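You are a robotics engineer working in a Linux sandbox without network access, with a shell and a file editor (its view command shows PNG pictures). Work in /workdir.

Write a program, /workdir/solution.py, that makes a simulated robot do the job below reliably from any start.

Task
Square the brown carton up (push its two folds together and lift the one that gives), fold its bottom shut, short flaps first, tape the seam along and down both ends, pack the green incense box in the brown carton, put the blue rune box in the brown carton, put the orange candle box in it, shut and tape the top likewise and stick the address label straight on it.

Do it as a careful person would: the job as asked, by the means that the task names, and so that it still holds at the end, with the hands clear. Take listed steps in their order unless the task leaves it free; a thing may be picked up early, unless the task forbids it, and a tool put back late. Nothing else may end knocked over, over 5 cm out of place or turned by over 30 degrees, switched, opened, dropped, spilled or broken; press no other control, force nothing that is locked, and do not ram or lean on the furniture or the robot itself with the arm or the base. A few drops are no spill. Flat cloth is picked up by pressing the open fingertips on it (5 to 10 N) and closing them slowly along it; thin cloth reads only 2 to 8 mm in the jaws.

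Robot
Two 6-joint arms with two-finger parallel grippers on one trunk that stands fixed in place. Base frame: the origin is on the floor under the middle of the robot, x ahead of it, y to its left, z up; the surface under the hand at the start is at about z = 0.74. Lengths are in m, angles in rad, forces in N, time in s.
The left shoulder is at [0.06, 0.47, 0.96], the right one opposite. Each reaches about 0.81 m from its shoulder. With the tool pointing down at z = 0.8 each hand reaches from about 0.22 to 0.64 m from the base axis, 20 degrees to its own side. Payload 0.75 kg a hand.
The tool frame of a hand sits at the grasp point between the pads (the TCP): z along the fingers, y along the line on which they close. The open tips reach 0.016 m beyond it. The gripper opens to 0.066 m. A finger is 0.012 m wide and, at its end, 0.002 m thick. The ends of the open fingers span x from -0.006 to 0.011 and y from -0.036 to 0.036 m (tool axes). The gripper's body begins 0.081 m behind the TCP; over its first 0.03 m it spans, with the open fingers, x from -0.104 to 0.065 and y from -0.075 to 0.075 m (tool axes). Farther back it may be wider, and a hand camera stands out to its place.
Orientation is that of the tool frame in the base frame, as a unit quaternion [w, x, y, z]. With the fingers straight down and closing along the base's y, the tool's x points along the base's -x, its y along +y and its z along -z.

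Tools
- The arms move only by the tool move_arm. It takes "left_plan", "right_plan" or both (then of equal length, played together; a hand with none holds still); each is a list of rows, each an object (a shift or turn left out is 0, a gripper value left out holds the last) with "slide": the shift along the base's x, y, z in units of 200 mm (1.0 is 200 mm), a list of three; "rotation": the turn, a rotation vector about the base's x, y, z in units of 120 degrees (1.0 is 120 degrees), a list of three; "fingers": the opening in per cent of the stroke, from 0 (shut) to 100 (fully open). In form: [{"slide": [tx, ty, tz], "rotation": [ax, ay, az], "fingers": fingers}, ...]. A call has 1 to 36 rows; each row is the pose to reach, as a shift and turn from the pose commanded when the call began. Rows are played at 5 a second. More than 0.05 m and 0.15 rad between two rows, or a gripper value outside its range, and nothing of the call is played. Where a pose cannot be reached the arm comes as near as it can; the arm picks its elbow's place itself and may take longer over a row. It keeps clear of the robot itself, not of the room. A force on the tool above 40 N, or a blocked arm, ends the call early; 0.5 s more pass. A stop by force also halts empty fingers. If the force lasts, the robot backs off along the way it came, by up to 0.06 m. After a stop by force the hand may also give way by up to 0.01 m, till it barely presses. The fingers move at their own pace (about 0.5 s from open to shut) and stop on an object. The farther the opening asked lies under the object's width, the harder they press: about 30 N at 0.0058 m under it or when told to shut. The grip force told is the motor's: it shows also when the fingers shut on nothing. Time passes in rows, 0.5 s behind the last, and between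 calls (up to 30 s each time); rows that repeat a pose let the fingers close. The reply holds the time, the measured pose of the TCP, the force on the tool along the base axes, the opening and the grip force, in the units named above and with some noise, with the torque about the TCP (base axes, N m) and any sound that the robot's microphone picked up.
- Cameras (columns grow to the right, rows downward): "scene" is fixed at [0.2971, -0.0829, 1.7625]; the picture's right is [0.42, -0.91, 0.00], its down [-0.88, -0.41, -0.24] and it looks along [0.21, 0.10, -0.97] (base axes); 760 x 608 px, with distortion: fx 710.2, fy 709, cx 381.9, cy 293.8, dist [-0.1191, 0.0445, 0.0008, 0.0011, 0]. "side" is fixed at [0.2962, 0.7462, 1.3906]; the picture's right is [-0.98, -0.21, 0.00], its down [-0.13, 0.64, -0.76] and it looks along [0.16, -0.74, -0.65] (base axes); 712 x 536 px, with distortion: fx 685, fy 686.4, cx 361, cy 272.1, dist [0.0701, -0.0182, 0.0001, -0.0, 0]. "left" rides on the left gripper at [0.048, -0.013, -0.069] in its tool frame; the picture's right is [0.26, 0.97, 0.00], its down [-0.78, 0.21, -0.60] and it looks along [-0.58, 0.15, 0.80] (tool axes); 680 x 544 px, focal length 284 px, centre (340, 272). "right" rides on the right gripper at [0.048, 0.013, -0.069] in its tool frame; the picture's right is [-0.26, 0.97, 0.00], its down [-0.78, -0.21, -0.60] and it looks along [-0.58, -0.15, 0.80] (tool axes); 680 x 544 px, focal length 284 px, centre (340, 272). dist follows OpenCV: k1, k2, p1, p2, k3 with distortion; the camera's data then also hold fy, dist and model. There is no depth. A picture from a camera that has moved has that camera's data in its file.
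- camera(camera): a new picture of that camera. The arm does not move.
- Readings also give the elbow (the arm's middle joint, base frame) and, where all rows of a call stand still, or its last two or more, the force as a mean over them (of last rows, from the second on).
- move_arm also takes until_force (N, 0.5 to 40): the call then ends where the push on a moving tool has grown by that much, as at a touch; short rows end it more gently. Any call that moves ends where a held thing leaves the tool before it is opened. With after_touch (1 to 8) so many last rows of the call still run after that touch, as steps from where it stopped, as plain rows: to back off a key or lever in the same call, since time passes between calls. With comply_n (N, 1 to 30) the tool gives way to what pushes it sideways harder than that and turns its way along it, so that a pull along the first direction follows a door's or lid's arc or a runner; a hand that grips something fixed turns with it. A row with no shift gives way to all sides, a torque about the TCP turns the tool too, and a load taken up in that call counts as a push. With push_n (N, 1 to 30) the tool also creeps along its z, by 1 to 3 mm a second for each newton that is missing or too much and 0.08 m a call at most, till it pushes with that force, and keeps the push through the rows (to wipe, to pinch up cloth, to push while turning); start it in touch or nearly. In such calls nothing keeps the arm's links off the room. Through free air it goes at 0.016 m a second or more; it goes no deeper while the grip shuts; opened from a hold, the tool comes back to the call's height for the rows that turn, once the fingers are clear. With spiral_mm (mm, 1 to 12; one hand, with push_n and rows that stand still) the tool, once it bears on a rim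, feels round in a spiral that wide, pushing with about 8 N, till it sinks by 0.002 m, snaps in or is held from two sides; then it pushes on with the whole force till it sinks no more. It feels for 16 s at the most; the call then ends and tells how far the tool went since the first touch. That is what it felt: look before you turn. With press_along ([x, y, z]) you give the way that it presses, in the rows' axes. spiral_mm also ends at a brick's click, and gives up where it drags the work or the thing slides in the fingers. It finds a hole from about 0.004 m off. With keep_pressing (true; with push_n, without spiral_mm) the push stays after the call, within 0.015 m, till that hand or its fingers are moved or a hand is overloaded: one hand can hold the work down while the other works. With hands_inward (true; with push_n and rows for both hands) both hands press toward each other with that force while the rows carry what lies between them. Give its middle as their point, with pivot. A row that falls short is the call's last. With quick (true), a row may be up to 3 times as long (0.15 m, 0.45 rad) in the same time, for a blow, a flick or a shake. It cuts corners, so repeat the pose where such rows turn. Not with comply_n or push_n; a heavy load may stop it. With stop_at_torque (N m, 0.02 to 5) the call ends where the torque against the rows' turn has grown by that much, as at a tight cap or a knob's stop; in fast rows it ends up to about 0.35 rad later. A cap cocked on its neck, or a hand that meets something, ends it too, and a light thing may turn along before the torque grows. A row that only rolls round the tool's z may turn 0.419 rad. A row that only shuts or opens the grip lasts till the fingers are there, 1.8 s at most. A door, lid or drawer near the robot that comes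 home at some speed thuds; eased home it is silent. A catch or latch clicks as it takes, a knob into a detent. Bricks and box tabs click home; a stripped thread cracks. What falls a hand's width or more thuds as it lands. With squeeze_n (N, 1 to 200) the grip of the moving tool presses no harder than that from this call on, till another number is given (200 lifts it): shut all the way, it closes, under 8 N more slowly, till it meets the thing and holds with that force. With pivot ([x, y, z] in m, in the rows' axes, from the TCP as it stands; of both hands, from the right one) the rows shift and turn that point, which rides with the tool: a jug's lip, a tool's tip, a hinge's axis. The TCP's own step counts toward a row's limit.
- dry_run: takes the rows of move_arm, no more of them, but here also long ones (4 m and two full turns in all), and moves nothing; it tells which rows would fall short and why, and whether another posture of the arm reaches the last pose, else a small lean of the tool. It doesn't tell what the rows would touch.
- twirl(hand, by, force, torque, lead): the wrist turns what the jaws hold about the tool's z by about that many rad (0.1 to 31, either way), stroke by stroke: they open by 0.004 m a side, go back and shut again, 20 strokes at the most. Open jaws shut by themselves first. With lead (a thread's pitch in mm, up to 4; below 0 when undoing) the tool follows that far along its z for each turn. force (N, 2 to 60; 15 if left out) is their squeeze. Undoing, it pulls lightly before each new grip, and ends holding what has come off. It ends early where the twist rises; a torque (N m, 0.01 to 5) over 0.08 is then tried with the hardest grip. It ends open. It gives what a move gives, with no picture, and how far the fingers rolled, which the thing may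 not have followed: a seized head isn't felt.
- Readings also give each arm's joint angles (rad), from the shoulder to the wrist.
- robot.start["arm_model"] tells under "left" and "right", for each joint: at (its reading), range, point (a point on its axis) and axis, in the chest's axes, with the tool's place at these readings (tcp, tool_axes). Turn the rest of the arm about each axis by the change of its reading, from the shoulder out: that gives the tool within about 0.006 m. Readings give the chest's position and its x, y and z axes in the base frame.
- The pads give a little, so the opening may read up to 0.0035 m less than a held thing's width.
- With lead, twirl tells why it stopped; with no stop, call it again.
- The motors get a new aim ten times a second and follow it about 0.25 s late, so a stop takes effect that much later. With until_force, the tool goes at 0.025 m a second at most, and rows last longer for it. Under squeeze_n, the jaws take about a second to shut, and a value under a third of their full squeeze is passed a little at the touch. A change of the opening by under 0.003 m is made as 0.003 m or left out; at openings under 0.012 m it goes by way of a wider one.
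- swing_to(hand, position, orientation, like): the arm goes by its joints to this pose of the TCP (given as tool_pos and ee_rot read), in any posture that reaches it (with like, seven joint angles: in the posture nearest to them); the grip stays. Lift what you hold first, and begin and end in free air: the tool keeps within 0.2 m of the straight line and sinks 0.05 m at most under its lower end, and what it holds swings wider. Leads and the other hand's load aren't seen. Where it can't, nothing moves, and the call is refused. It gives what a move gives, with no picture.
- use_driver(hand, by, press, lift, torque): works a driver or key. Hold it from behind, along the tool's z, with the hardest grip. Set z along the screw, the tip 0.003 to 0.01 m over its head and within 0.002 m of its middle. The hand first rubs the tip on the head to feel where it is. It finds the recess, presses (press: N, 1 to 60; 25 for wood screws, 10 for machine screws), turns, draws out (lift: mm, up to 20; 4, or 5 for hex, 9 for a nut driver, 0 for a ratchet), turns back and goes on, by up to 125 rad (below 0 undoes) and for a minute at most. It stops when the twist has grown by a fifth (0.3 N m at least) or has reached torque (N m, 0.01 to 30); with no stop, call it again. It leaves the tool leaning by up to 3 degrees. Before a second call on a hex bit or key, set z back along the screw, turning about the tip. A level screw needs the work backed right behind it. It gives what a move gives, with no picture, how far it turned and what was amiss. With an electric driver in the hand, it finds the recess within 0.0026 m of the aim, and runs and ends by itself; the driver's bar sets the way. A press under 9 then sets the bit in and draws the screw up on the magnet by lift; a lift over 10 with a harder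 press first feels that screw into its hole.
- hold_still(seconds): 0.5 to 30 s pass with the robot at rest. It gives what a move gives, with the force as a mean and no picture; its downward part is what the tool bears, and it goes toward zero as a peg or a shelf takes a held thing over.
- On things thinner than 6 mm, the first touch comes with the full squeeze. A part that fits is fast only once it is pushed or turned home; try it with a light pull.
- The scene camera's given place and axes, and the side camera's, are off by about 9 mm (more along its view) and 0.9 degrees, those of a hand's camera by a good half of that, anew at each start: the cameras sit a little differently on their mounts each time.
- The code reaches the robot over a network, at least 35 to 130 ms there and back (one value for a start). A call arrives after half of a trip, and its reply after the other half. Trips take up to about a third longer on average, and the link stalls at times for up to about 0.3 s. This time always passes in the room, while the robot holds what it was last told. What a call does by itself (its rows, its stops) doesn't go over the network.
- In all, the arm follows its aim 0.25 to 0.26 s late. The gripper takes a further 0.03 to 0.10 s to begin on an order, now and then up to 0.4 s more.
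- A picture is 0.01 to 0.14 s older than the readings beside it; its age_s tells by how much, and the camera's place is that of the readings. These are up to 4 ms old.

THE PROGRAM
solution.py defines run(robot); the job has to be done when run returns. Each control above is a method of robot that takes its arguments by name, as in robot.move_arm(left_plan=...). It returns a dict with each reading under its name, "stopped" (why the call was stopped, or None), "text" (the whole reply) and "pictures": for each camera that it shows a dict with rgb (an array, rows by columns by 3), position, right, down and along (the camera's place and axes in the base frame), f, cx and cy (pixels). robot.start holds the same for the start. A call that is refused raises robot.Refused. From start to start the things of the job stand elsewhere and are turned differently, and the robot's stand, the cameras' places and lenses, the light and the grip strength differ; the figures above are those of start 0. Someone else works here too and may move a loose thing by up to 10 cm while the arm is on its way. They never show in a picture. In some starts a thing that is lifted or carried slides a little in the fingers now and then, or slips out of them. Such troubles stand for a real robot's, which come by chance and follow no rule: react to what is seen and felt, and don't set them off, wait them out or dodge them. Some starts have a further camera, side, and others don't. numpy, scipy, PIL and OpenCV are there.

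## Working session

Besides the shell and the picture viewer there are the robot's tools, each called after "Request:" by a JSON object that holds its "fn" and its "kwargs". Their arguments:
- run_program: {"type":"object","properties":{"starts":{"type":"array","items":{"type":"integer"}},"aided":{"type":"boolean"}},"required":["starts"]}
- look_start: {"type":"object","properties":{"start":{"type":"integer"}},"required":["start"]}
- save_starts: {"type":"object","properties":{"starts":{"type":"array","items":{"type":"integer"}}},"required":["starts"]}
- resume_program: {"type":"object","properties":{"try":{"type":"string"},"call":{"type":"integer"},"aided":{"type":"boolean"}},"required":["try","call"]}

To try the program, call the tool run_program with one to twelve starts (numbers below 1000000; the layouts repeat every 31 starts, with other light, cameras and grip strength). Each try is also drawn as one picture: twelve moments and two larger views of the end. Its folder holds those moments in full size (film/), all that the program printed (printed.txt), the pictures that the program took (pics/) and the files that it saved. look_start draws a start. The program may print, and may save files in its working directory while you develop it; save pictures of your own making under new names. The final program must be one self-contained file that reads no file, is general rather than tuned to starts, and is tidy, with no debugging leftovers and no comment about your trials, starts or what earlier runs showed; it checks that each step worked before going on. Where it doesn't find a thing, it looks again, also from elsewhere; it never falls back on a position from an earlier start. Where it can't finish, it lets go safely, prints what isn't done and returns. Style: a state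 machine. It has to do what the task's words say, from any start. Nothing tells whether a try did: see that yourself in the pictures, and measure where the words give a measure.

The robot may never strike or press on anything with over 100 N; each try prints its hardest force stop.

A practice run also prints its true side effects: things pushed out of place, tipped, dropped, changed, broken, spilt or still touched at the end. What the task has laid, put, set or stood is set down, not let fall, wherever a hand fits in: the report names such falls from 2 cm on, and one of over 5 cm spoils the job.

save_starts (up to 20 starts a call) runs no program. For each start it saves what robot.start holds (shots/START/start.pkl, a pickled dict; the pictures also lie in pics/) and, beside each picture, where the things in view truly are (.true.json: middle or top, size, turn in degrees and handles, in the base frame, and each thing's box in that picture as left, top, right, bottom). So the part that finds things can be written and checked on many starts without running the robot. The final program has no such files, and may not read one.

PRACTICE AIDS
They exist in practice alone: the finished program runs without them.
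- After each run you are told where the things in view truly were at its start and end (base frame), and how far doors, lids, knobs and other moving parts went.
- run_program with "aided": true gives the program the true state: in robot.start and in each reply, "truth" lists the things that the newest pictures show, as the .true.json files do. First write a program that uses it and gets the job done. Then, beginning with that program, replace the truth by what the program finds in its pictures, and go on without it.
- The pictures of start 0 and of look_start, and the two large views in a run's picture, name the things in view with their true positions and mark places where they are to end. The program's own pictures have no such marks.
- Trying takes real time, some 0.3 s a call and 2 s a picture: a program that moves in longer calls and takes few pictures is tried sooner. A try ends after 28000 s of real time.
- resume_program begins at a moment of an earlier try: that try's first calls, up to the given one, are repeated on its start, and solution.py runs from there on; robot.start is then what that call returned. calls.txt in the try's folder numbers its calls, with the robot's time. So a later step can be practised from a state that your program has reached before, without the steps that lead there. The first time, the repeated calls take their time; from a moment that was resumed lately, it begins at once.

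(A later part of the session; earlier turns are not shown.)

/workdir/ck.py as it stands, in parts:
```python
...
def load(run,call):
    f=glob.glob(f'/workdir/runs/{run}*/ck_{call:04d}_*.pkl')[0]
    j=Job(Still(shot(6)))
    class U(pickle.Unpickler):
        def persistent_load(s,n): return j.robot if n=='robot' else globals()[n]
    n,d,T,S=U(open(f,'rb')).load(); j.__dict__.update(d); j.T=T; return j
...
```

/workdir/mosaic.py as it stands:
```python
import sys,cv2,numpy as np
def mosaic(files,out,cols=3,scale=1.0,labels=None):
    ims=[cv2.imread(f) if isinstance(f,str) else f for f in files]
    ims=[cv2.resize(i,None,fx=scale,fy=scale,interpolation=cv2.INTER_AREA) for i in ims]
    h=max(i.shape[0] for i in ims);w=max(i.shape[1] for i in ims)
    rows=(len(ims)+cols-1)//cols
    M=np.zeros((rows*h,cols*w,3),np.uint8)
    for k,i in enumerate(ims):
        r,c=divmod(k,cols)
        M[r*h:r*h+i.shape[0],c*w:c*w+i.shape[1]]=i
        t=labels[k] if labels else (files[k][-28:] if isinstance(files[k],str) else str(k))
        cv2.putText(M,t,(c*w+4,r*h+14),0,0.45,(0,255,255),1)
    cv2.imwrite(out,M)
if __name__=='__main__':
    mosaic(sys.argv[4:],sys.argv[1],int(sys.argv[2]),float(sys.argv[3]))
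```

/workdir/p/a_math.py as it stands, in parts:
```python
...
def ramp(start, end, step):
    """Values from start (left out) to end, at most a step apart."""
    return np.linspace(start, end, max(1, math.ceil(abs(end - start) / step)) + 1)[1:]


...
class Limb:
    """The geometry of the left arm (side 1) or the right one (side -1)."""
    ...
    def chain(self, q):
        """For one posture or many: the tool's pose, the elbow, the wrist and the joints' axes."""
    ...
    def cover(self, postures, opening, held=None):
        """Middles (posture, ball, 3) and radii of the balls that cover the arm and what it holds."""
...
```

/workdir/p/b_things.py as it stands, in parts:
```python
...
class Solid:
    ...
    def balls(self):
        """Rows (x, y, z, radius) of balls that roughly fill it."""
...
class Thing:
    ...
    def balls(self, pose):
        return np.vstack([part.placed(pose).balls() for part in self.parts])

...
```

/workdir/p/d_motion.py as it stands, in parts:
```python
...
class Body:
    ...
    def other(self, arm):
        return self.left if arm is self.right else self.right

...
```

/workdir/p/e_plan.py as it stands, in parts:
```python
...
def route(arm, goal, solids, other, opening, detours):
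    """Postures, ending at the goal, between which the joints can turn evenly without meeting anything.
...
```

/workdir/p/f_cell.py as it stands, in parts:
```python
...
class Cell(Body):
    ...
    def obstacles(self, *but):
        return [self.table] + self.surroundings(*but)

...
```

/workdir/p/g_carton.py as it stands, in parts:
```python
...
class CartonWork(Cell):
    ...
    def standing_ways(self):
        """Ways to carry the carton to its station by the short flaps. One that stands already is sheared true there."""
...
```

```bash
cd /workdir && cat p/a_math.py; sed -n 365,372p runs/144_start1115/calls.txt | cut -c1-300
```

```text
"""Erect a carton, tape it, pack three boxes, shut it and label it, with two soft arms."""

import itertools
import math
import re
from collections import Counter
from enum import Enum
from functools import partial

import cv2
import numpy as np
from scipy.spatial.distance import cdist
from scipy.spatial.transform import Rotation

X, Y, Z = np.eye(3)
rad, deg = math.radians, math.degrees


class Trouble(Exception):
    """A step did not turn out as it should."""


class NoWay(Trouble):
    """No way was found to do a step; nothing has moved."""


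FAULTS = (Trouble, ArithmeticError, LookupError, ValueError, cv2.error)       # a picture may also defeat the reckoning


# ------------------------------------------------------------------ geometry

def vec(*numbers):
    return np.array(numbers, float)


def norm(v):
    return float(np.linalg.norm(v))


def unit(v):
    return v / np.maximum(np.linalg.norm(v, axis=-1, keepdims=True), 1e-12)


def wrap(angle, period=2 * math.pi):
    return (angle + period / 2) % period - period / 2


def ramp(start, end, step):
    """Values from start (left out) to end, at most a step apart."""
    return np.linspace(start, end, max(1, math.ceil(abs(end - start) / step)) + 1)[1:]


def rv(v):
    """Rotation matrix of a rotation vector."""
    return cv2.Rodrigues(np.array(v, float))[0]


def lg(R):
    """Rotation vector of a rotation matrix."""
    w = vec(R[2, 1] - R[1, 2], R[0, 2] - R[2, 0], R[1, 0] - R[0, 1]) / 2
    s, c = norm(w), (R[0, 0] + R[1, 1] + R[2, 2] - 1) / 2
    if c < -0.9:
        return Rotation.from_matrix(R).as_rotvec()
    return w if s < 1e-9 else w * (math.atan2(s, c) / s)


def spin(axis, angle):
    """Rotation matrix, or matrices, about a coordinate axis."""
    i, j, R = (axis + 1) % 3, (axis + 2) % 3, np.zeros(np.shape(angle) + (3, 3))
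    c, s = np.cos(angle), np.sin(angle)
    R[..., axis, axis], R[..., i, i], R[..., j, j], R[..., j, i], R[..., i, j] = 1, c, c, s, -s
    return R


def Rx(angle):
    return spin(0, angle)


def Ry(angle):
    return spin(1, angle)


def Rz(angle):
    return spin(2, angle)


def from_quat(q):
    return Rotation.from_quat(np.roll(q, -1)).as_matrix()


def to_quat(R):
    return np.roll(Rotation.from_matrix(R).as_quat(), 1).tolist()


class Pose:
    """A rigid frame; `@` chains frames or maps points."""

    def __init__(self, p=(0, 0, 0), R=None):
        self.p = np.array(p, float)
        self.R = np.eye(3) if R is None else R

    def __matmul__(self, other):
        if isinstance(other, Pose):
            return Pose(self.p + self.R @ other.p, self.R @ other.R)
        return np.asarray(other, float) @ self.R.T + self.p

    def inv(self):
        return Pose(-self.R.T @ self.p, self.R.T)

    def moved(self, shift):
        return Pose(self.p + shift, self.R)

    def backed(self, distance):
        return self.moved(-self.R[:, 2] * distance)

    def toward(self, other, t):
        return Pose(self.p + (other.p - self.p) * t, rv(lg(other.R @ self.R.T) * t) @ self.R)

    def gap(self, other):
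        return norm(other.p - self.p), norm(lg(other.R @ self.R.T))

    @property
    def yaw(self):
        return math.atan2(self.R[1, 0], self.R[0, 0])


def flat_pose(x, y, yaw, z=0.0):
    return Pose((x, y, z), Rz(yaw))


def aim(heading, lean, roll=0.0):
    """Tool axes (angles in degrees): fingers down, leant so that they point towards the heading."""
    return Rz(rad(heading)) @ Ry(rad(180 - lean)) @ Rz(rad(roll))


class Guess:
    """Numbers to be estimated: what is expected, how far off that may be (0: fixed) and the best value so far."""

    def __init__(self, expected, spread):
        self.expected, self.spread = np.array(expected, float), np.array(spread, float)
        self.value = self.expected.copy()

    @property
    def pose(self):
        return Pose(self.value[:3], rv(self.value[3:]))


# ------------------------------------------------------------------ arm model

UPPER_ARM, FOREARM, HAND_LENGTH, ELBOW_BEND = 0.30594, 0.3, 0.1997, 0.1974
LIMITS = np.array([[-3.054, 3.054], [-1.815, 1.2217], [0.035, 3.107],
                   [-3.054, 3.054], [-1.8326, 2.199], [-3.054, 3.054]])
RANGE = np.array([[-1.2, 1.75], [-0.7, 1.2], [0.47, 2.9],          # the part of the limits that plans may use
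                  [-3.0, 3.0], [-1.79, 2.15], [-3.0, 3.0]])
STRAIGHT_WRIST = 0.2                                                # tool paths keep the wrist bent by more than this
STIFFNESS = vec(78, 340, 320, 48, 110, 25)
STROKE = 0.066
TIP, FORE_CORNER, REAR_CORNER = vec(0.003, 0, 0.016), vec(-0.003, 0, 0.016), vec(0.0095, 0, 0.016)

# The hand as balls (x, y, z, radius; tool frame). A finger's y counts from its pad.
FINGER_BALLS = np.array([(x, r, z, r) for z, r, across in (
    (13.5, 2.5, (-1, 7)), (5, 3.5, (-3.5, 9)), (-5, 5, (-6, 10)), (-17, 7.5, (-8, 11)), (-33, 10.5, (-11, 12)),
    (-52, 14, (-14, 14)), (-72, 15, (-8, 8))) for x in across]) / 1000
HAND_BALLS = np.array([(0, y, -97, 18) for y in (-60, -30, 0, 30, 60)] + [
    (53, 0, -83, 17), (32, 0, -97, 12), (-82, 0, -118, 28), (-45, 0, -118, 18), (0, 0, -125, 32), (0, 0, -162, 31),
    (0, 0, -200, 37)]) / 1000
FINGERTIPS = 20         # so many of an arm's first balls make up the fingers' free ends


class Limb:
    """The geometry of the left arm (side 1) or the right one (side -1)."""

    def __init__(self, side):
        self.side, self.mounting = side, Guess(np.zeros(3), (0.004, 0.0025, 0.0025))

    @property
    def shoulder(self):
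        return vec(0.06, 0.47 * self.side, 0.96) + self.mounting.value

    def chain(self, q):
        """For one posture or many: the tool's pose, the elbow, the wrist and the joints' axes."""
        m = -self.side
        R = Rz(m * q[..., 0]) @ Ry(q[..., 1] + ELBOW_BEND)
        elbow, pitch = self.shoulder + R[..., 2] * UPPER_ARM, R[..., 1]
        R = R @ Ry(q[..., 2] - ELBOW_BEND)
        wrist, fore = elbow + R[..., 2] * FOREARM, R[..., 2]
        R = R @ Rz(m * q[..., 3])
        nod = R[..., 1]
        R = R @ Ry(q[..., 4]) @ Rz(m * q[..., 5])
        axes = m * Z, pitch, pitch, m * fore, nod, m * R[..., 2]
        return Pose(wrist + R[..., 2] * HAND_LENGTH, R), elbow, wrist, axes

    def fk(self, q):
        return self.chain(q)[0]

    def jacobian(self, q):
        tool, elbow, wrist, axes = self.chain(q)
        points = np.array([self.shoulder] * 2 + [elbow] + [wrist] * 3)
        return tool, np.vstack([np.cross(axes, tool.p - points).T, np.transpose(axes)])

    def ik(self, poses, bend):
        """Postures for these poses, the wrist bent one way (1) or the other (-1); too far gives a straight elbow."""
        m, R = -self.side, np.array([pose.R for pose in poses])
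        w = np.array([pose.p for pose in poses]) - R[..., 2] * HAND_LENGTH - self.shoulder
        c = ((w * w).sum(-1) - UPPER_ARM ** 2 - FOREARM ** 2) / (2 * UPPER_ARM * FOREARM)
        waist, elbow = np.arctan2(w[:, 1], w[:, 0]), np.arccos(np.clip(c, -1, 1))
        lift = (np.arctan2(np.hypot(w[:, 0], w[:, 1]), w[:, 2])
                - np.arctan2(FOREARM * np.sin(elbow), UPPER_ARM + FOREARM * np.cos(elbow)))
        M = bend * np.swapaxes(Rz(waist) @ Ry(lift + elbow), 1, 2) @ R
        return np.column_stack([m * waist, lift - ELBOW_BEND, elbow + ELBOW_BEND - np.maximum(c - 1, 0),
                                m * np.arctan2(M[:, 1, 2], M[:, 0, 2]),
                                bend * np.arccos(np.clip(bend * M[:, 2, 2], -1, 1)),
                                m * np.arctan2(M[:, 2, 1], -M[:, 2, 0])])

    def sag_and_friction(self, q):
        """How far a joint's command has to lead its reading: against gravity, and against friction."""
        tool, elbow, wrist, axes = self.chain(q)
        base, along = self.shoulder, tool.R[:, 2]
        links = [(0.8, base + (elbow - base) * 0.7), (0.32, elbow + (wrist - elbow) * 0.35),
                 (0.41, elbow + (wrist - elbow) * 0.8), (0.1, wrist + along * 0.04),
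                 (0.55, wrist + along * 0.1 - tool.R[:, 0] * 0.01)]
        torque, mass, moment = np.zeros(6), 0.0, np.zeros(3)
        for j, pivot in zip(range(5, 0, -1), (wrist, wrist, wrist, elbow, base)):
            mass, moment = mass + links[j - 1][0], moment + links[j - 1][0] * links[j - 1][1]
            lever = moment - mass * pivot
            torque[j] = 9.81 * (lever[0] * axes[j][1] - lever[1] * axes[j][0])
        sag = vec(0, -1.85, 0.9, 0, -1.0, 0) - vec(0, 2.85, 2.9, 16, 7, 0) * torque
        return sag * 1e-3, vec(4.9, 4.0 + 1.2 * abs(torque[1]), 8.5, 4.3, 3.2, 7.5) * 1e-3

    def cover(self, postures, opening, held=None):
        """Middles (posture, ball, 3) and radii of the balls that cover the arm and what it holds."""
        fingers = [(FINGER_BALLS + vec(0, opening / 2, 0, 0)) * vec(1, side, 1, 1) for side in (1, -1)]
        own = np.vstack([np.stack(fingers, 1).reshape(-1, 4), HAND_BALLS] + ([] if held is None else [held]))
        tool, elbow, wrist, _ = self.chain(postures)
        links = [wrist + (elbow - wrist) * t for t in np.linspace(0.15, 1, 7)]
        links += [elbow + (self.shoulder - elbow) * t for t in (0.2, 0.4, 0.6)]
        middles = np.concatenate([tool.p[:, None] + own[:, :3] @ np.swapaxes(tool.R, 1, 2), np.stack(links, 1)], 1)
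        return middles, np.r_[own[:, 3], 0.04, 0.04, 0.034, 0.03, 0.03, 0.035, 0.05, 0.05, 0.05, 0.05]


def ease(postures):
    """How far a run of postures stays from what an arm cannot do (rad); below 0 it cannot follow it."""
    if len(postures) > 1 and np.abs(np.diff(postures, axis=0)).max() > 2.5:
        return -1.0
    return float(min((postures - RANGE[:, 0]).min(), (RANGE[:, 1] - postures).min(),
                     np.abs(postures[:, 4]).min() - STRAIGHT_WRIST))
365 663.5 s camera
366 663.8 s camera
367 667.0 s move_arm
368 668.4 s swing_to
369 671.5 s move_arm
370 675.4 s move_arm
371 676.6 s move_arm
372 678.9 s move_arm
```

```bash
cd /workdir && cat p/f_cell.py; cat ck.py
```

```text
# ------------------------------------------------------------------ the workplace

REST = vec(1.1, -0.45, 2.2, 0, 1.1, 0)
STUDIES = ((-10, 30, 0), (-20, 0, 0), (-50, 0, 0), (-50, 10, 90),           # headings, leans and rolls to calibrate by
           (-50, 30, 0), (-50, 10, -90), (-80, 35, 0), (-90, 0, 0))
SURE = 0.6              # from this agreement on a thing counts as seen


def around(*axes):
    """All combinations of these values; the first of each axis is the one liked best."""
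    return list(itertools.product(*axes))


def strays(best, weights):
    """A cost for options that grows with their distance from the best one."""
    return lambda *option: float(np.abs(np.subtract(option, best)) @ weights)


class Cell(Body):
    """The robot among its things: it finds them, keeps track of them and moves between them."""

    def __init__(self, robot):
        super().__init__(robot)
        self.carton, self.gun, self.feeder, self.leaflet = Carton(), make_gun(), make_feeder(), make_leaflet()
        self.boxes, self.label = [Box(name) for name in BOXES], make_label()
        self.trays = [make_tray("order board", 0.19, 0.26), make_tray("tape gun board", 0.27, 0.34)]
        self.things = []                # those that stand at a known place
        self.doubted = {}               # those that have seemed to be moved, with where they had been
        self.edge = 0.2                 # of the table, towards the robot

    # -------------------------------------------------------------- getting about

    @property
    def table(self):
        return Solid((self.edge + 0.5, 0, TABLE - 0.05), (1, 3, 0.1))

    def surroundings(self, *but):
        """What must not be touched, but for the table."""
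        room = [Solid((-0.12, 0, 0.73), (0.6, 1.6, 0.2)), Solid((self.edge + 0.7, 0, 1.2), (0.2, 3, 1)),
                Solid((0.5, -0.86, 1.2), (2, 0.2, 1))]
        return room + solids_of([thing for thing in self.things if thing not in but])

    def obstacles(self, *but):
        return [self.table] + self.surroundings(*but)

    def room_for(self, solid, places, *but):
        """How far the edges of a solid, taken to each of these places, stay from the surroundings."""
        points = np.vstack([place @ solid.pose @ solid.edges(0.02)[0] for place in places])
        return min(other.distance(points).min() for other in self.surroundings(*but))

    def travel(self, arm, posture, opening=None, detours=([],)):
        postures = route(arm, posture, self.obstacles(), self.other(arm).balls(), opening, detours)
        self.pass_through(arm, postures, opening)

    def rest(self, *arms):
        for arm in arms or self.arms:
            if not arm.thing and np.abs(arm.goal - REST).max() > 0.01:
                self.travel(arm, REST)

    def room(self, arm, opening=0.0, touching=(), moving=(), other=None):
        """The clearance of postures, where fingertips may meet the table and some things, and others move along."""
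        solids, touchable = self.surroundings(*touching, *moving), [self.table] + solids_of(touching)
        return lambda postures: clearance(arm.balls(postures, opening), solids, touchable, other)

    def plan(self, arm, make, options, cost=None, least=0.002, enough=0.015, bends=(1, -1), **around_it):
        way = best_way(arm, make, options, self.room(arm, **around_it), cost, least, enough, bends)
        if way is None:
            raise NoWay(f"the {arm.hand} arm has no way to do this")
        return way

    def plan_both(self, make, options, cost=None, **around_it):
        """Ways for the two arms that run together; make takes the arm first."""
        found, other = {}, None
        for arm in self.arms:
            found[arm] = self.plan(arm, partial(make, arm), options, cost, other=other, **around_it)
            other = arm.balls(found[arm].postures, around_it.get("opening", 0.0))
        return found

    def approach(self, ways, opening):
        """Take arms to the starts of their ways."""
        for arm, way in ways.items():
            self.travel(arm, way.postures[0], opening)
        self.settle(*ways)

    def come_to(self, thing, ways, opening):
        """Approach a thing, make sure that it is still there and give each arm's steps for where exactly it is."""
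        self.approach(ways, opening)
        self.confirm(thing, *(() if thing is self.carton else ways))
        return {arm: way.anew() for arm, way in ways.items()}

    def withdraw(self, arm):
        """Draw the fingers back from whatever they are at, as far as the arm can follow."""
        here, solids = Step(arm.aim), self.obstacles()
        for back, up in ((0.05, 0.04), (0.06, 0), (0.03, 0.02), (0, 0.05)):
            end = here.backed(back).moved(Z * up)
            postures = arm.ik([step.pose for step in filled([here, end], [6])], np.sign(arm.goal[4]))
            room = clearance(arm.balls(postures), solids, (), self.other(arm).balls())
            if ease(np.vstack([arm.goal, postures])) > -0.1 and room[-1] >= min(room[0], 0.01):
                return self.follow({arm: [end]}, 0.01)

    # -------------------------------------------------------------- looking

    def glance(self, arm, target, distance, heading, lean, roll=0):
        """A picture from a hand's camera with the target just over the fingers, taken from about these angles."""
        ahead = arm.camera.mount @ (Rx(rad(20)) @ Z * distance)

        def pose(turn, tilt, farther):
            axes = aim((heading + turn) * arm.side, lean + tilt, roll * arm.side)
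            return [Step(Pose(target - axes @ ahead, axes)).backed(farther)]

        solids, other = self.obstacles(), self.other(arm).balls()
        way = best_way(arm, pose, around((0, -15, 15, -30, 30), (0, 10, -10, 20, 35), (0, 0.05)),
                       lambda postures: clearance(arm.balls(postures, STROKE), solids, (), other),
                       strays((0, 0, 0), (0.004, 0.006, 2)), least=0.02, enough=0.03)
        if way is None or arm.thing:
            return []
        self.travel(arm, way.postures[0], STROKE)
        return [self.picture(arm.camera)]

    def visit(self, arm, point, distance=0.26):
        """A picture of a place from the side of the arm's shoulder."""
        towards = point - arm.shoulder
        return self.glance(arm, point, distance, deg(math.atan2(towards[1], towards[0])) * arm.side, 10)

    def arm_for(self, thing):
        return self.left if thing.centre[1] > 0 else self.right

    def track(self, thing, views, spread=ROUGHLY, reaches=(12, 6, 3, 2)):
        """Correct a thing's pose from where it is thought to be; tells how well the pictures then agree."""
        thing.put(thing.ground, spread)
        fit([thing], views, self.things, reaches)
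        return agreement(thing, views, self.things)

    def search(self, thing, views, near, reach, yaws=None, refine=None):
        """Look for a thing by its colours within reach of a point; tells how well the best find agrees."""
        yaws = ramp(0, thing.symmetry, rad(8)) if yaws is None else yaws
        finds = []
        beneath = [] if thing is self.carton else self.trays + [self.carton] * (thing in self.boxes)
        others = [other for other in self.things if other not in beneath]
        for score, ground in candidates(thing, views[0], near, reach, yaws, solids_of(others, thing), self.edge):
            thing.put(ground)
            share = (refine or self.track)(thing, views)
            values = [guess.value.copy() for guess in thing.guesses()[1:]]
            finds.append((share + score, share * (score > 0.1), thing.ground, values))
        _, share, ground, values = max(finds, key=lambda find: find[0])
        thing.put(ground)
        for guess, value in zip(thing.guesses()[1:], values):
            guess.value = value
        return share

    def find(self, thing, view, near=(0.5, 0), reach=0.7, yaws=None):
        """Find a thing in the scene camera's view, else from the hands, and count it among the known ones."""
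        found = self.search(thing, [view], near, reach, yaws) > SURE
        for x, y in around((0.5, 0.35, 0.65), (0.4, -0.45, 0.05, -0.65)):
            if not found and max(abs(x - near[0]), abs(y - near[1])) < reach + 0.2:
                views = self.visit(self.left if y > 0 else self.right, vec(x, y, TABLE), 0.36)
                found = bool(views) and self.search(thing, views, (x, y), 0.2, yaws) > SURE
        if not found:
            raise Trouble(f"the {thing.name} is not to be seen")
        if thing not in self.things:
            self.things.append(thing)

    def seat(self, thing):
        """Let a thing that has got to a new place rest on the table, unless a board may be under it."""
        foot = vec(*thing.centre[:2], TABLE)
        if thing is not self.feeder and all(tray in self.things and tray.solids()[0].distance(foot) > 0.001
                                            for tray in self.trays):
            thing.put(flat_pose(*thing.ground.p[:2], thing.ground.yaw, TABLE - TRAY))

    def spot(self, thing):
        """Make sure where a thing is, from the scene camera and from a hand; gives the views."""
        def is_there(view):
            known = thing in self.things and thing not in self.doubted
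            return known and agreement(thing, [view], self.things, reach=5) > SURE

        view = self.picture(self.scene)
        if not is_there(view):
            self.rest()
            view = self.picture(self.scene)
        if not is_there(view):
            self.find(thing, view)
            self.seat(thing)
        views = self.visit(self.arm_for(thing), thing.centre) or [view]
        if self.track(thing, views, CLOSELY, (8, 4, 2)) < SURE * 0.7:
            self.doubt(thing)
        return views

    def doubt(self, thing):
        """Give up on a thing that seems to have been moved; from now on it is sought afresh."""
        self.doubted[thing] = thing.centre
        raise Trouble(f"the {thing.name} is not where it was")

    def confirm(self, thing, *arms):
        """A last look before touching a thing: follow it by millimetres, but give up if it has been moved.

        It is taken from these arms' hands, else from the scene camera and both hands. Where a fresh search has found
        the thing at its old place, it is this look that misleads.
        """
        cameras = [arm.camera for arm in arms] or [self.scene, self.left.camera, self.right.camera]
        views = [self.picture(camera) for camera in cameras]
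        before, centre = thing.ground, thing.centre
        share = self.track(thing, views, EDGE_ON if thing is self.feeder else CLOSELY, (8, 4, 2))
        here, moved = thing.ground, share < SURE * 0.7 or norm(thing.centre - centre) > 0.012
        if not moved and (arms or share < 0.7):
            evidence = showing(thing, views, self.things)
            elsewhere = self.search(thing, views, centre, 0.11, here.yaw + np.radians(np.r_[-24:25:8]))
            moved = (elsewhere > share + 0.05 and showing(thing, views, self.things) > evidence
                     and norm(thing.centre - centre) > 0.018)
        thing.put(before if moved else here)
        if moved and norm(self.doubted.get(thing, np.inf) - centre) > 0.006:
            self.doubt(thing)

    def orient_flat_carton(self, view):
        """Lying flat it has the same outline either way round; the slots between its flaps tell which it is."""
        carton, depths = self.carton, []
        grounds = [carton.ground, carton.ground @ flat_pose(-WIDTH, 0, math.pi)]
        across = np.array([[(LENGTH / 2 - WIDTH + x, y, TABLE + 0.011) for y in np.r_[-0.115:-0.06:8j, 0.06:0.115:8j]]
                           for x in np.r_[-0.012:0.012:25j]])
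        for ground in grounds:
            light = View.sample(view.light, view.project(ground @ across)).mean(1)
            depths.append(light.min() / np.median(light))
        carton.put(grounds[int(np.argmin(depths))])

    def survey(self):
        """Find everything, and learn from many views of it how the arms and cameras are off."""
        self.things = []
        view = self.picture(self.scene)
        self.edge = table_edge(view)
        if self.search(self.leaflet, [view], (self.edge + 0.47, 0), 0.15, np.radians(np.r_[-36:37:6])) > SURE / 2:
            self.things.append(self.leaflet)
        for thing in self.boxes + [self.feeder, self.gun]:
            self.find(thing, view)
        for tray, thing in zip(self.trays, (self.feeder, self.gun)):
            if self.search(tray, [view], thing.centre, 0.13) > SURE / 2:
                self.things.append(tray)
        self.find(self.carton, view, (0.45, 0), 0.25)
        self.orient_flat_carton(view)

        marks, tours = [self.carton, self.feeder] + self.boxes, []
        for arm in self.arms:
            tour = [v for angles in STUDIES
                    for v in self.glance(arm, self.carton.centre + Y * arm.side * 0.05, 0.29, *angles)]
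            tour += [v for thing in marks[1:] + [self.gun] if self.arm_for(thing) is arm
                     for v in self.visit(arm, thing.centre)]
            tours.append(tour)
            self.rest(arm)
        later = self.picture(self.scene)
        for thing in marks + [self.gun]:
            if agreement(thing, [later], self.things) < agreement(thing, [view], self.things) - 0.25:
                raise Trouble(f"the {thing.name} has been moved")
        self.calibrate([view], tours, marks)

    def calibrate(self, views, tours, marks):
        for tour in tours:
            for count, reaches in ((1, (45, 30, 18, 10, 6)), (2, (15, 8)), (4, (15, 8, 5)), (len(tour), (12, 6))):
                fit(marks, views + tour[:count], self.things, reaches, calibrate=True)
            views = views + tour
        fit([thing for thing in self.things if thing not in marks], views, self.things, (30, 15, 6))
        fit(self.things, views, self.things, (8, 4, 2.5, 2), calibrate=True)
        self.edge = table_edge(views[0])
        if min(np.median([agreement(self.carton, [view], self.things) for view in tour]) for tour in tours) < SURE:
            for guess in {guess for view in views for guess in view.guesses()}:
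                guess.value[:] = 0
            raise Trouble("the hands' pictures do not fit together")

    # -------------------------------------------------------------- the carton

    def scan(self, views, index, values, parts):
        """Set one of the carton's angles to the value at which the edges of these parts show best."""
        form = self.carton.form

        def score(value):
            form.value[index] = value
            surprise = abs(value - form.expected[index]) / form.spread[index]
            return showing(self.carton, views, self.things, parts) - 4 * surprise

        form.value[index] = max(values, key=score)

    def read_carton(self, carton, views):
        """Fit the carton's pose and those of its angles that are in doubt."""
        form = carton.form
        form.value = form.expected.copy()
        self.track(carton, views, ROUGHLY, (24, 14, 8))
        for index in np.flatnonzero(form.spread > 5):
            values = np.arange(-96, 131, 4.0) if index else np.arange(2, 111, 4.0)
            values = values[np.abs(values - form.expected[index]) <= 3 * form.spread[index]]
            self.scan(views, index, values, [3 + index] if index else None)
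        return self.track(carton, views, ROUGHLY, (8, 5, 3, 2))

    def look_round(self):
        """Pictures of the carton from above and from both sides."""
        views = [view for arm in self.arms for view in self.glance(arm, self.carton.middle.p + Z * 0.03, 0.38, -75, 38)]
        return [self.picture(self.scene)] + views

    def locate(self, views, **angles):
        """Find the carton in pictures, of its angles these being in doubt; tells how well the pictures then agree."""
        carton = self.carton
        carton.expect(**angles)
        expected, ground = carton.guise, carton.ground
        share = self.read_carton(carton, views)
        if share < 0.72:
            kept = carton.ground, carton.form.value.copy()
            carton.form.value = carton.form.expected.copy()
            carton.put(ground)
            yaws = ground.yaw + np.radians(np.r_[-80:81:8])
            found = self.search(carton, views, carton.centre, 0.16, yaws, self.read_carton)
            if found < share:
                carton.put(kept[0])
                carton.form.value = kept[1]
            share = max(share, found)
        if share < SURE:
            carton.guise, carton.form.value = expected, carton.form.expected.copy()
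        carton.expect()
        return share

    def watch(self, **angles):
        """Look at the carton after working on it."""
        views = self.look_round()
        if self.locate(views, **angles) < SURE:
            raise Trouble("the carton is not as expected")
        return views

    def reread(self, guises):
        """Look at the carton when it may be in any of these guises, or near to one."""
        carton, views, finds = self.carton, self.look_round(), []
        for guise in guises:
            carton.guise = guise
            finds.append((self.locate(views, **carton.doubts()), carton.guise))
        share, carton.guise = max(finds, key=lambda find: find[0])
        if share < SURE:
            raise Trouble("the carton is not to be made out")
        if carton.skew < 10:
            self.orient_flat_carton(views[0])
"""load a checkpoint offline"""
exec(open('/workdir/core.py').read())
import io,__main__
Camera.grey=None
def load(run,call):
    f=glob.glob(f'/workdir/runs/{run}*/ck_{call:04d}_*.pkl')[0]
    j=Job(Still(shot(6)))
    class U(pickle.Unpickler):
        def persistent_load(s,n): return j.robot if n=='robot' else globals()[n]
    n,d,T,S=U(open(f,'rb')).load(); j.__dict__.update(d); j.T=T; return j
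def views_of(j,run,calls):
    """the pictures of these calls as views, with j's calibration"""
    d=glob.glob(f'/workdir/runs/{run}*')[0]; start,rec=pickle.load(open(d+'/rec.pkl','rb')); out=[]
    files=[f for f in sorted(glob.glob(d+'/pics/*.png'),key=lambda f:int(f.split('/')[-1].split('_')[0])) if '/000_' not in f]
    base=min(int(os.path.basename(f)[3:7]) for f in glob.glob(d+'/ck_*.pkl')); n=sum(r[0]=='camera' and bool(r[2]) for r in rec); files=files[len(files)-n:]; k=0
    if 'left_tool_pos' in start:
        for a in j.arms: a.take(start)
    for i,(name,cam,r) in enumerate(rec[:max(calls)-base]):
        if 'left_tool_pos' in r:
            for a in j.arms: a.take(r)
        if name=='camera' and r:
            if base+i+1 in calls: v=View({'scene':j.scene,'side':Camera('side'),'left':j.left.camera,'right':j.right.camera}[cam],pic(files[k]),j.arms); v.truth={t['name']:t for t in r.get('truth',[])}; v.file=files[k]; out.append(v)
            k+=1
    return out
```

```bash
cd /workdir && cat p/z_dbg.py | head -80; python3 - <<'E'
import pickle
r=pickle.load(open('runs/144_start1115/rec.pkl','rb'))
print(type(r), len(r))
for i in range(365,372):
    e=r[i]
    print(i, type(e), [ (k) for k in (e if isinstance(e,dict) else range(len(e)))][:10])
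E
```

```text
# ---- debugging aids (development builds only)
import base64, io, pickle, time, traceback, zlib
np.set_printoptions(precision=4, suppress=True, linewidth=170)
_LOG = open('log.txt', 'w')
def log(*a): print(*a, file=_LOG); _LOG.flush()
REC, TRUTH, LIVE, CALL0, RESUME, OPT = [], {}, set(), [0], None, {'stop': None, 'side': False, 'hook': None}
def ncall(): return CALL0[0] + len(REC)
def _see(r):
    if 'truth' in r:
        LIVE.clear()
        for t in r['truth']: TRUTH[t['name']] = t; LIVE.add(t['name']); SEEN[t['name']] = ncall()
SEEN = {}
_call = Body.call
def _dcall(self, name, **kw):
    try: r = _call(self, name, **kw)
    except Trouble as e: REC.append((name, None, {})); log('  #%d' % ncall(), e); raise
    REC.append((name, kw.get('camera'), {k: v for k, v in r.items() if k not in ('pictures', 'text')}))
    _see(r)
    if r.get('stopped'): log('  #%d STOP' % ncall(), r['stopped'][:150])
    for k in r:
        if ('reach' in k or 'hear' in k) and r[k] and str(r[k]).replace('rip', '').replace('snap', '').strip(', '): log('  #%d' % ncall(), k, r[k])
    return r
Body.call = _dcall
def tground(t, turn=0): return flat_pose(t['centre'][0], t['centre'][1], rad(t['yaw'] + turn))
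def mm(v): return '(' + ','.join('%.0f' % (x * 1e3) for x in v) + ')'
def true_carton(since=0):
    T = {n: t for n, t in TRUTH.items() if n.startswith('brown carton') and 'inside' not in n}; W = ['left', 'right', 'front', 'back']
    live = [n for n in T if SEEN[n] >= ncall() - since or n in LIVE]
    if len(live) < 3: return None
    walls = sorted([n for n in T if n.endswith('wall')], key=lambda n: -SEEN[n])
    th = 90 if not walls else 180 - T[walls[0]]['now'] if 'back' in walls[0] else T[walls[0]]['now']
    c, pts, fl = Carton(), {}, {}
    for end, s in (('bottom', 1), ('top', -1)):
        fl[end] = [T.get(f'brown carton {w} {end} flap', {'now': 0})['now'] for w in W]; c.form.value[:] = [th] + fl[end]; S = c.shape()
        for i, w in enumerate(W):
            pts['brown carton' if w == 'front' else f'brown carton {w} wall'] = S[i].pose.p; pts[f'brown carton {w} {end} flap'] = S[4 + i].pose.p * (1, 1, s)
    a, d = np.array([pts[n] for n in live]), np.array([T[n]['centre'] for n in live])
    R = Rotation.align_vectors(d - d.mean(0), a - a.mean(0))[0].as_matrix()
    return Pose(d.mean(0) - R @ a.mean(0), R) @ Pose(-X * WIDTH / 2 * math.cos(rad(th))), th, fl
def report(j, since=3):
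    c = j.carton; s = f"M {mm(c.middle.p)} h{deg(c.ground.yaw):.0f} " + ' '.join('%.0f' % v for v in c.form.value); t = true_carton(since)
    if t:
        P, th, fl = t; tilt = deg(math.acos(min(1, np.abs(P.R[2]).max()))); f = fl['top' if c.bottom_shut else 'bottom']; o = fl['bottom' if c.bottom_shut else 'top']
        if c.bottom_shut: f = [f[0], f[1], f[3], f[2]]
        s += f" | T d{mm(c.middle.p - P.p)} dh{deg(wrap(c.ground.yaw - P.yaw)):.1f} tilt{tilt:.0f} {th:.0f} " + ' '.join('%.0f' % v for v in f) + ' / ' + ' '.join('%.0f' % v for v in o)
    return s
def st(a): return f"{a.hand[0]} tip{mm(a.pose @ TIP)} err{mm(a.pose @ TIP - a.aim @ TIP)} w{a.width * 1e3:.1f}"
def _wrap(cls, name, after):
    f = getattr(cls, name)
    def g(self, *a, **k):
        r = f(self, *a, **k); after(self, r, *a, **k); return r
    setattr(cls, name, g)
SHARES = []
_wrap(Cell, 'track', lambda j, r, th, *a, **k: SHARES.append(r))
_wrap(Cell, 'confirm', lambda j, r, th, *a: NOTES.append('cf%.2f' % SHARES[-1]))
_wrap(Cell, 'watch', lambda j, r, **k: NOTES.append('w%.2f' % SHARES[-1]))
_wrap(Body, 'feel', lambda j, r, *a: NOTES.append('feel' + mm(r.values())))
_agree = agreement
def agreement(*a, **k):
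    r = _agree(*a, **k); AG[:] = [r]; return r
AG = [0]
def gun_error(j):
    t, c = TRUTH.get('red tape gun'), true_carton(3)
    if j.right.thing is not j.gun or 'red tape gun' not in LIVE or not c: return ''
    M = j.carton.middle.inv() @ j.right.pose @ j.right.grasp; P = c[0].inv()
    if j.carton.bottom_shut: P = Pose(R=Rx(math.pi)) @ P
    dc, dh = M @ vec(-0.141, 0.05, 0) - P @ vec(*t['centre']), M @ vec(-0.235, 0.032, 0) - P @ vec(*t['handles'][0]); return mm(dc + (dc - dh) * 1.5)
_wrap(TapeWork, 'regrasp', lambda j, r, a, *k: NOTES.append('rg%.2f/%.0f' % (AG[0], deg(lg(a.grasp.R @ Rx(math.pi))[1])) + gun_error(j)))
_wrap(TapeWork, 'tape_shows', lambda j, r, *a: NOTES.append(''.join('?' if x != x else '#' if x > TAPE_SHOWS else '.' for x in r) + '%.2f' % np.nanmin(np.r_[r, 9])))
_wrap(TapeWork, 'tape', lambda j, r, *a: NOTES.append('OK' if r else 'FLAWED'))
NOTES = []
def rel(j, name, pose):
    t, c = TRUTH.get(name), true_carton(3)
    if not t or not c or name not in LIVE: return name[:5] + '?'
    P = c[0] @ Pose(R=Rx(math.pi)); return f"{name[:5]}{mm(P.inv() @ vec(*t['centre']))}{wrap(t['yaw'] - deg(P.yaw), 90):.0f}"
_wrap(PackWork, 'stow', lambda j, r, a: NOTES.append('tr%.2f ' % SHARES[-1] + ' '.join(rel(j, b.name, None) for b in list(j.carton.contents)[-1:])))
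_wrap(PackWork, 'label_is_on', lambda j, r: NOTES.append(f"{r} tr{SHARES[-1]:.2f} " + rel(j, 'address label', None) + ' M%.1f' % deg(wrap(j.label.pose.yaw - j.carton.ground.yaw, math.pi))))
_wrap(PackWork, 'stick', lambda j, r: NOTES.append(f"tr{SHARES[-1]:.2f} {j.label_hold}"))
<class 'tuple'> 2Traceback (most recent call last):
  File "<stdin>", line 5, in <module>
IndexError: tuple index out of range
```

```bash
cd /workdir && export OMP_NUM_THREADS=1 OPENBLAS_NUM_THREADS=1 && cat core.py | head -30; cat > t87.py <<'E'
exec(open('/workdir/ck.py').read())
s,r=pickle.load(open('runs/144_start1115/rec.pkl','rb'))
for i in range(365,372):
    n,c,d=r[i]
    print(i+1,n,c,{k:v for k,v in d.items() if 'right' in k and ('pos' in k or 'joint' in k or 'elbow' in k or 'reach' in k)})
j=load('144_start1115',366)
ways=j.standing_ways()
for arm,w in ways.items():
    print(arm.hand,w.option,w.ease,w.room); print(np.round(w.postures[0],2), np.round(arm.goal,2))
for arm,w in ways.items():
    ps=route(arm,w.postures[0],j.obstacles(),j.other(arm).balls(),0.04,([],))
    print(arm.hand,[np.round(p,2) for p in ps])
    if arm is j.right:
        fine=[q for a,b in zip([arm.goal]+ps,ps) for q in a+(b-a)*ramp(0,1,0.13/max(np.abs(b-a).max(),1e-6))[:,None]]
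        for q in fine:
            t,e,wr,_=arm.chain(q); print(np.round(q,2),np.round(t.p,3),np.round(e,3),np.round(wr,3))
    arm.goal=w.postures[0]; arm.read=arm.goal-arm.offsets.value
E
python3 t87.py
```

```text
"""offline loader of the program's parts"""
import glob,json,pickle,sys,os,time
for _f in sorted(glob.glob('/workdir/p/[a-y]_*.py')): exec(compile(open(_f).read(),_f,'exec'))
from mosaic import mosaic
np.set_printoptions(precision=4, suppress=True, linewidth=170)
class Still:
    class Refused(Exception): pass
    def __init__(s,start): s.start=start
def shot(n): return pickle.load(open(f'/workdir/shots/{n}/start.pkl','rb'))
def truth(s):
    th={}
    for f in glob.glob(f'/workdir/shots/{s}/pics/*.true.json'):
        for t in json.load(open(f))['things']: th[t['name']]=t
    return th
def draw(view,things,scale=1,reach=2,others=None):
    im=np.clip(view.rgb[...,::-1],0,255); im=(255*(im/255.)**0.8).astype('u1').copy()
    im=cv2.resize(im,None,fx=scale,fy=scale,interpolation=cv2.INTER_CUBIC)
    for t in things:
        o=Outline(view,t,solids_of(others or things,t)).match(reach)
        for p,c,r in zip(o.pixels,o.clarity,o.rim):
            cv2.circle(im,tuple(np.int32((p+0.5)*scale*8-4)),8,((0,255,0) if r else (255,255,0)) if c>0.5 else (0,0,255),-1,shift=3)
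    return im
def pic(f):
    d=json.load(open(f[:-4]+'.json')); d['rgb']=cv2.imread(f)[...,::-1].copy()
    for k in('position','right','down','along','dist'):
        if k in d: d[k]=np.array(d[k],float)
    return d
def replay(d,cls=None,upto=10**9):
    start,rec=pickle.load(open(d+'/rec.pkl','rb'))[:2]; start=dict(start,pictures={c:pic(f'{d}/pics/000_{c}.png') for c in('left','right','scene')})
    b=(cls or Cell)(Still(start)); views=[]; files=[f for f in sorted(glob.glob(d+'/pics/*.png'),key=lambda f:int(f.split('/')[-1].split('_')[0])) if '/000_' not in f]; T={t['name']:t for t in start.get('truth',[])}
366 camera scene {}
367 move_arm None {'right_tool_pos': [0.3961, -0.2683, 1.0386], 'right_joint angles': [0.291, -0.124, 0.0, 1.911, -2.555, -1.056, 1.833], 'right_elbow': [0.081, -0.4639, 1.265]}
368 swing_to None {'right_tool_pos': [0.3959, -0.2682, 1.0385], 'right_joint angles': [0.291, -0.126, 0.0, 1.913, -2.555, -1.056, 1.833], 'right_elbow': [0.081, -0.4639, 1.265]}
369 move_arm None {'right_tool_pos': [0.3956, -0.2682, 1.0384], 'right_joint angles': [0.293, -0.126, 0.0, 1.913, -2.555, -1.054, 1.833], 'right_elbow': [0.081, -0.4639, 1.265]}
370 move_arm None {'right_tool_pos': [0.1435, -0.3637, 0.8866], 'right_joint angles': [0.314, -0.445, 0.0, 2.702, -2.721, -1.162, 1.517], 'right_elbow': [-0.012, -0.4931, 1.256], 'right hand out of reach, approached as far as the arm can': "row 14 (row 14: the arm would meet the robot's body; short by 0.006 m and 0.017 rad)", "right joints allow a turn about the tool's z of": [1.222, 0.0]}
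371 move_arm None {'right_tool_pos': [0.143, -0.3641, 0.8864], 'right_joint angles': [0.314, -0.445, 0.0, 2.704, -2.721, -1.162, 1.517], 'right_elbow': [-0.012, -0.4931, 1.256]}
372 move_arm None {'right_tool_pos': [0.1427, -0.3643, 0.8862], 'right_joint angles': [0.314, -0.445, 0.0, 2.705, -2.721, -1.162, 1.517], 'right_elbow': [-0.012, -0.4931, 1.256]}
left (25, -0.015, 180) 0.3565674881734155 2.016840402258644
[ 1.37  0.64  1.8  -1.41  1.13  2.36] [ 0.56 -0.01  1.78 -2.59 -0.93  2.16]
right (25, -0.015, 180) 0.25728587160126803 2.0669709134123573
[ 1.31  0.45  2.22 -1.58  1.07  2.61] [ 0.29 -0.13  1.91 -2.5  -1.07  1.89]
left [array([ 1.45,  0.24,  1.75, -1.1 ,  0.87,  1.81]), array([ 1.37,  0.64,  1.8 , -1.41,  1.13,  2.36])]
right [array([ 0.29, -0.46,  2.72, -2.67, -1.18,  1.57]), array([ 1.31,  0.45,  2.22, -1.58,  1.07,  2.61])]
[ 0.29 -0.18  2.03 -2.53 -1.09  1.84] [ 0.36  -0.276  1.019] [ 0.065 -0.469  1.265] [ 0.342 -0.388  1.183]
[ 0.29 -0.23  2.14 -2.55 -1.1   1.8 ] [ 0.327 -0.288  0.994] [ 0.051 -0.473  1.265] [ 0.322 -0.393  1.164]
[ 0.29 -0.27  2.26 -2.57 -1.12  1.75] [ 0.291 -0.301  0.97 ] [ 0.037 -0.478  1.264] [ 0.301 -0.399  1.144]
[ 0.29 -0.32  2.37 -2.6  -1.13  1.71] [ 0.255 -0.315  0.947] [ 0.024 -0.482  1.263] [ 0.278 -0.406  1.124]
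[ 0.29 -0.37  2.49 -2.62 -1.15  1.66] [ 0.216 -0.33   0.926] [ 0.01  -0.486  1.261] [ 0.255 -0.412  1.104]
[ 0.29 -0.41  2.61 -2.65 -1.16  1.61] [ 0.177 -0.345  0.906] [-0.003 -0.49   1.258] [ 0.231 -0.42   1.084]
[ 0.29 -0.46  2.72 -2.67 -1.18  1.57] [ 0.137 -0.36   0.888] [-0.016 -0.494  1.255] [ 0.205 -0.427  1.064]
[ 0.35 -0.41  2.69 -2.61 -1.05  1.63] [ 0.161 -0.34   0.885] [-0.001 -0.493  1.258] [ 0.212 -0.415  1.062]
[ 0.41 -0.36  2.67 -2.55 -0.93  1.68] [ 0.184 -0.321  0.882] [ 0.014 -0.49   1.261] [ 0.219 -0.403  1.06 ]
[ 0.46 -0.31  2.64 -2.49 -0.8   1.74] [ 0.206 -0.301  0.879] [ 0.029 -0.486  1.263] [ 0.224 -0.389  1.057]
[ 0.52 -0.26  2.61 -2.43 -0.68  1.8 ] [ 0.227 -0.282  0.877] [ 0.043 -0.48   1.265] [ 0.229 -0.375  1.054]
[ 0.57 -0.21  2.58 -2.37 -0.55  1.86] [ 0.246 -0.263  0.875] [ 0.057 -0.473  1.265] [ 0.232 -0.359  1.05 ]
[ 0.63 -0.16  2.55 -2.31 -0.43  1.92] [ 0.264 -0.245  0.874] [ 0.07  -0.464  1.265] [ 0.234 -0.344  1.045]
[ 0.69 -0.11  2.53 -2.25 -0.3   1.97] [ 0.281 -0.229  0.872] [ 0.081 -0.453  1.264] [ 0.235 -0.327  1.039]
[ 0.74 -0.06  2.5  -2.19 -0.18  2.03] [ 0.296 -0.214  0.87 ] [ 0.091 -0.442  1.262] [ 0.234 -0.311  1.033]
[ 0.8  -0.01  2.47 -2.13 -0.05  2.09] [ 0.309 -0.201  0.868] [ 0.1   -0.429  1.26 ] [ 0.232 -0.294  1.026]
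[ 0.86  0.04  2.44 -2.06  0.07  2.15] [ 0.32  -0.19   0.865] [ 0.108 -0.416  1.257] [ 0.228 -0.277  1.019]
[ 0.91  0.09  2.41 -2.    0.2   2.21] [ 0.329 -0.18   0.863] [ 0.114 -0.401  1.252] [ 0.222 -0.261  1.011]
[ 0.97  0.14  2.39 -1.94  0.32  2.26] [ 0.336 -0.172  0.86 ] [ 0.118 -0.386  1.248] [ 0.215 -0.244  1.002]
[ 1.03  0.2   2.36 -1.88  0.45  2.32] [ 0.34  -0.166  0.858] [ 0.121 -0.371  1.242] [ 0.207 -0.228  0.993]
[ 1.08  0.25  2.33 -1.82  0.57  2.38] [ 0.342 -0.162  0.855] [ 0.121 -0.355  1.236] [ 0.197 -0.213  0.983]
[ 1.14  0.3   2.3  -1.76  0.7   2.44] [ 0.342 -0.16   0.854] [ 0.121 -0.339  1.229] [ 0.186 -0.198  0.972]
[ 1.19  0.35  2.27 -1.7   0.82  2.49] [ 0.339 -0.159  0.852] [ 0.118 -0.324  1.221] [ 0.173 -0.185  0.961]
[ 1.25  0.4   2.25 -1.64  0.95  2.55] [ 0.333 -0.16   0.852] [ 0.114 -0.308  1.213] [ 0.159 -0.172  0.949]
[ 1.31  0.45  2.22 -1.58  1.07  2.61] [ 0.325 -0.162  0.853] [ 0.108 -0.293  1.204] [ 0.144 -0.16   0.937]
```

```bash
cd /workdir && grep -h "out of reach" runs/1[0-4]*/log.txt | grep '^  #' | cut -c1-220 | sed 's/^  #[0-9]* //' | sort | uniq -c | sort -rn | head -30; grep -l "robot's body" runs/*/log.txt | head -30
```

```text
      2 right hand out of reach, approached as far as the arm can row 14 (row 14: the arm would meet the robot's body; short by 0.006 m and 0.017 rad)
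      1 right hand out of reach, approached as far as the arm can row 36 (row 36: the arm would meet the robot's body; short by 0.003 m and 0.017 rad)
      1 right hand out of reach, approached as far as the arm can row 14 (row 14: the arm would meet the robot's body; short by 0.01 m and 0.017 rad)
runs/088_start93/log.txt
runs/121_start234/log.txt
runs/144_start1115/log.txt
```

```bash
cd /workdir && export OMP_NUM_THREADS=1 OPENBLAS_NUM_THREADS=1 && cat > t88.py <<'E'
exec(open('/workdir/core.py').read())
def own(L,q,op=0.04):
    m,r=L.cover(q[None],op); m=m[0][:-10]; r=r[:-10]
    sh=L.shoulder
    post=np.array([sh-Z*t for t in np.linspace(0,0.13,14)])
    d=cdist(m,post).min(1)-r; i=d.argmin()
    t,e,w,_=L.chain(q)
    up=np.array([sh+(e-sh)*t for t in np.linspace(0,0.7,14)])
    d2=cdist(m,up).min(1)-r
    return d[i],i,m[i],d2.min()
for run in ('088_start93','121_start234','144_start1115'):
    s,r=pickle.load(open(f'runs/{run}/rec.pkl','rb'))[:2]
    for i,(n,c,d) in enumerate(r):
        for k in d:
            if 'out of reach' in k and 'body' in str(d[k]):
                h=k.split()[0]; L=Limb(1 if h=='left' else -1); q=np.delete(np.array(d[h+'_joint angles']),2)
                print(run,i+1,d[k],q,d[h+'_tool_pos'],own(L,q,d[h+'_gripper_width']))
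# the nearest that hands have been to their posts without complaint
rows=[]
for f in sorted(glob.glob('runs/1[2-4]*/rec.pkl')):
    s,r=pickle.load(open(f,'rb'))[:2]
    for i,(n,c,d) in enumerate(r):
        if 'left_tool_pos' in d:
            for h,sd in (('left',1),('right',-1)):
                q=np.delete(np.array(d[h+'_joint angles']),2); o=own(Limb(sd),q,d[h+'_gripper_width'])
                rows.append((o[0],o[3],f,i+1,h,q))
rows.sort(key=lambda x:x[0]); seen=set()
for x in rows:
    if x[2] in seen: continue
    seen.add(x[2]); print('%.3f %.3f'%x[:2],*x[2:])
    if len(seen)>14: break
E
timeout 500 python3 t88.py
```

```text
121_start234 843 row 36 (row 36: the arm would meet the robot's body; short by 0.003 m and 0.017 rad) [ 1.473  1.115  1.002  1.161 -0.909 -2.531] [0.2706, 0.2024, 0.8732] (np.float64(0.5149324632520911), np.int64(39), array([0.1137, 0.0793, 0.8824]), np.float64(0.33240821278242216))
144_start1115 370 row 14 (row 14: the arm would meet the robot's body; short by 0.006 m and 0.017 rad) [ 0.314 -0.445  2.702 -2.721 -1.162  1.517] [0.1435, -0.3637, 0.8866] (np.float64(0.07661963458874545), np.int64(32), array([ 0.1193, -0.4032,  0.9911]), np.float64(0.07608991709633094))
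144_start1115 386 row 14 (row 14: the arm would meet the robot's body; short by 0.006 m and 0.017 rad) [ 0.311 -0.447  2.705 -2.719 -1.155  1.527] [0.1439, -0.3645, 0.8857] (np.float64(0.07673357866042965), np.int64(32), array([ 0.1192, -0.4026,  0.9905]), np.float64(0.07633541566528146))
144_start1115 402 row 14 (row 14: the arm would meet the robot's body; short by 0.01 m and 0.017 rad) [ 0.293 -0.438  2.697 -2.721 -1.15   1.515] [0.1492, -0.3655, 0.8859] (np.float64(0.07839778023107738), np.int64(32), array([ 0.1231, -0.4037,  0.9903]), np.float64(0.07802225819604644))
0.075 0.075 runs/144_start1115/rec.pkl 389 right [ 0.312 -0.449  2.709 -2.721 -1.157  1.517]
0.138 0.138 runs/128_start320/rec.pkl 466 right [ 0.051 -0.529  2.468 -0.031  1.065  0.082]
0.139 0.139 runs/123_start258/rec.pkl 465 right [ 0.049 -0.524  2.468 -0.031  1.061  0.066]
0.143 0.143 runs/142_start338/rec.pkl 75 right [-0.511 -0.501  2.475 -0.012  0.997  0.033]
0.146 0.142 runs/142_start1144/rec.pkl 54 right [ 0.012 -0.48   2.395  0.007  1.23   0.038]
0.148 0.148 runs/123_start245/rec.pkl 614 right [-0.466 -0.473  2.463  0.044  0.991  0.009]
0.149 0.149 runs/143_start338/rec.pkl 2 right [-0.454 -0.473  2.454  0.035  1.004  0.016]
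0.151 0.151 runs/132_start369/rec.pkl 28 left [ 0.503 -0.464  2.457 -0.014  0.974  0.044]
0.152 0.152 runs/121_start239/rec.pkl 56 right [-0.009 -0.489  2.435 -0.005  1.025  0.026]
0.156 0.156 runs/142_start1009/rec.pkl 53 right [ 0.298 -0.454  2.438 -0.014  0.986  0.038]
0.157 0.145 runs/128_start323/rec.pkl 427 left [ 0.344  0.175  2.686  0.909 -0.552 -0.623]
0.163 0.160 runs/123_start264/rec.pkl 698 left [ 0.079 -0.545  2.353 -0.031  1.171  0.049]
0.170 0.170 runs/121_start234/rec.pkl 544 right [ 0.332 -0.4    2.412 -0.033  0.93   0.047]
0.171 0.156 runs/142_start1049/rec.pkl 511 right [ 0.841  0.091  2.639 -0.48  -0.853 -0.6  ]
0.175 0.159 runs/142_start334/rec.pkl 513 right [ 0.834  0.091  2.625 -0.318 -0.744 -0.663]
```

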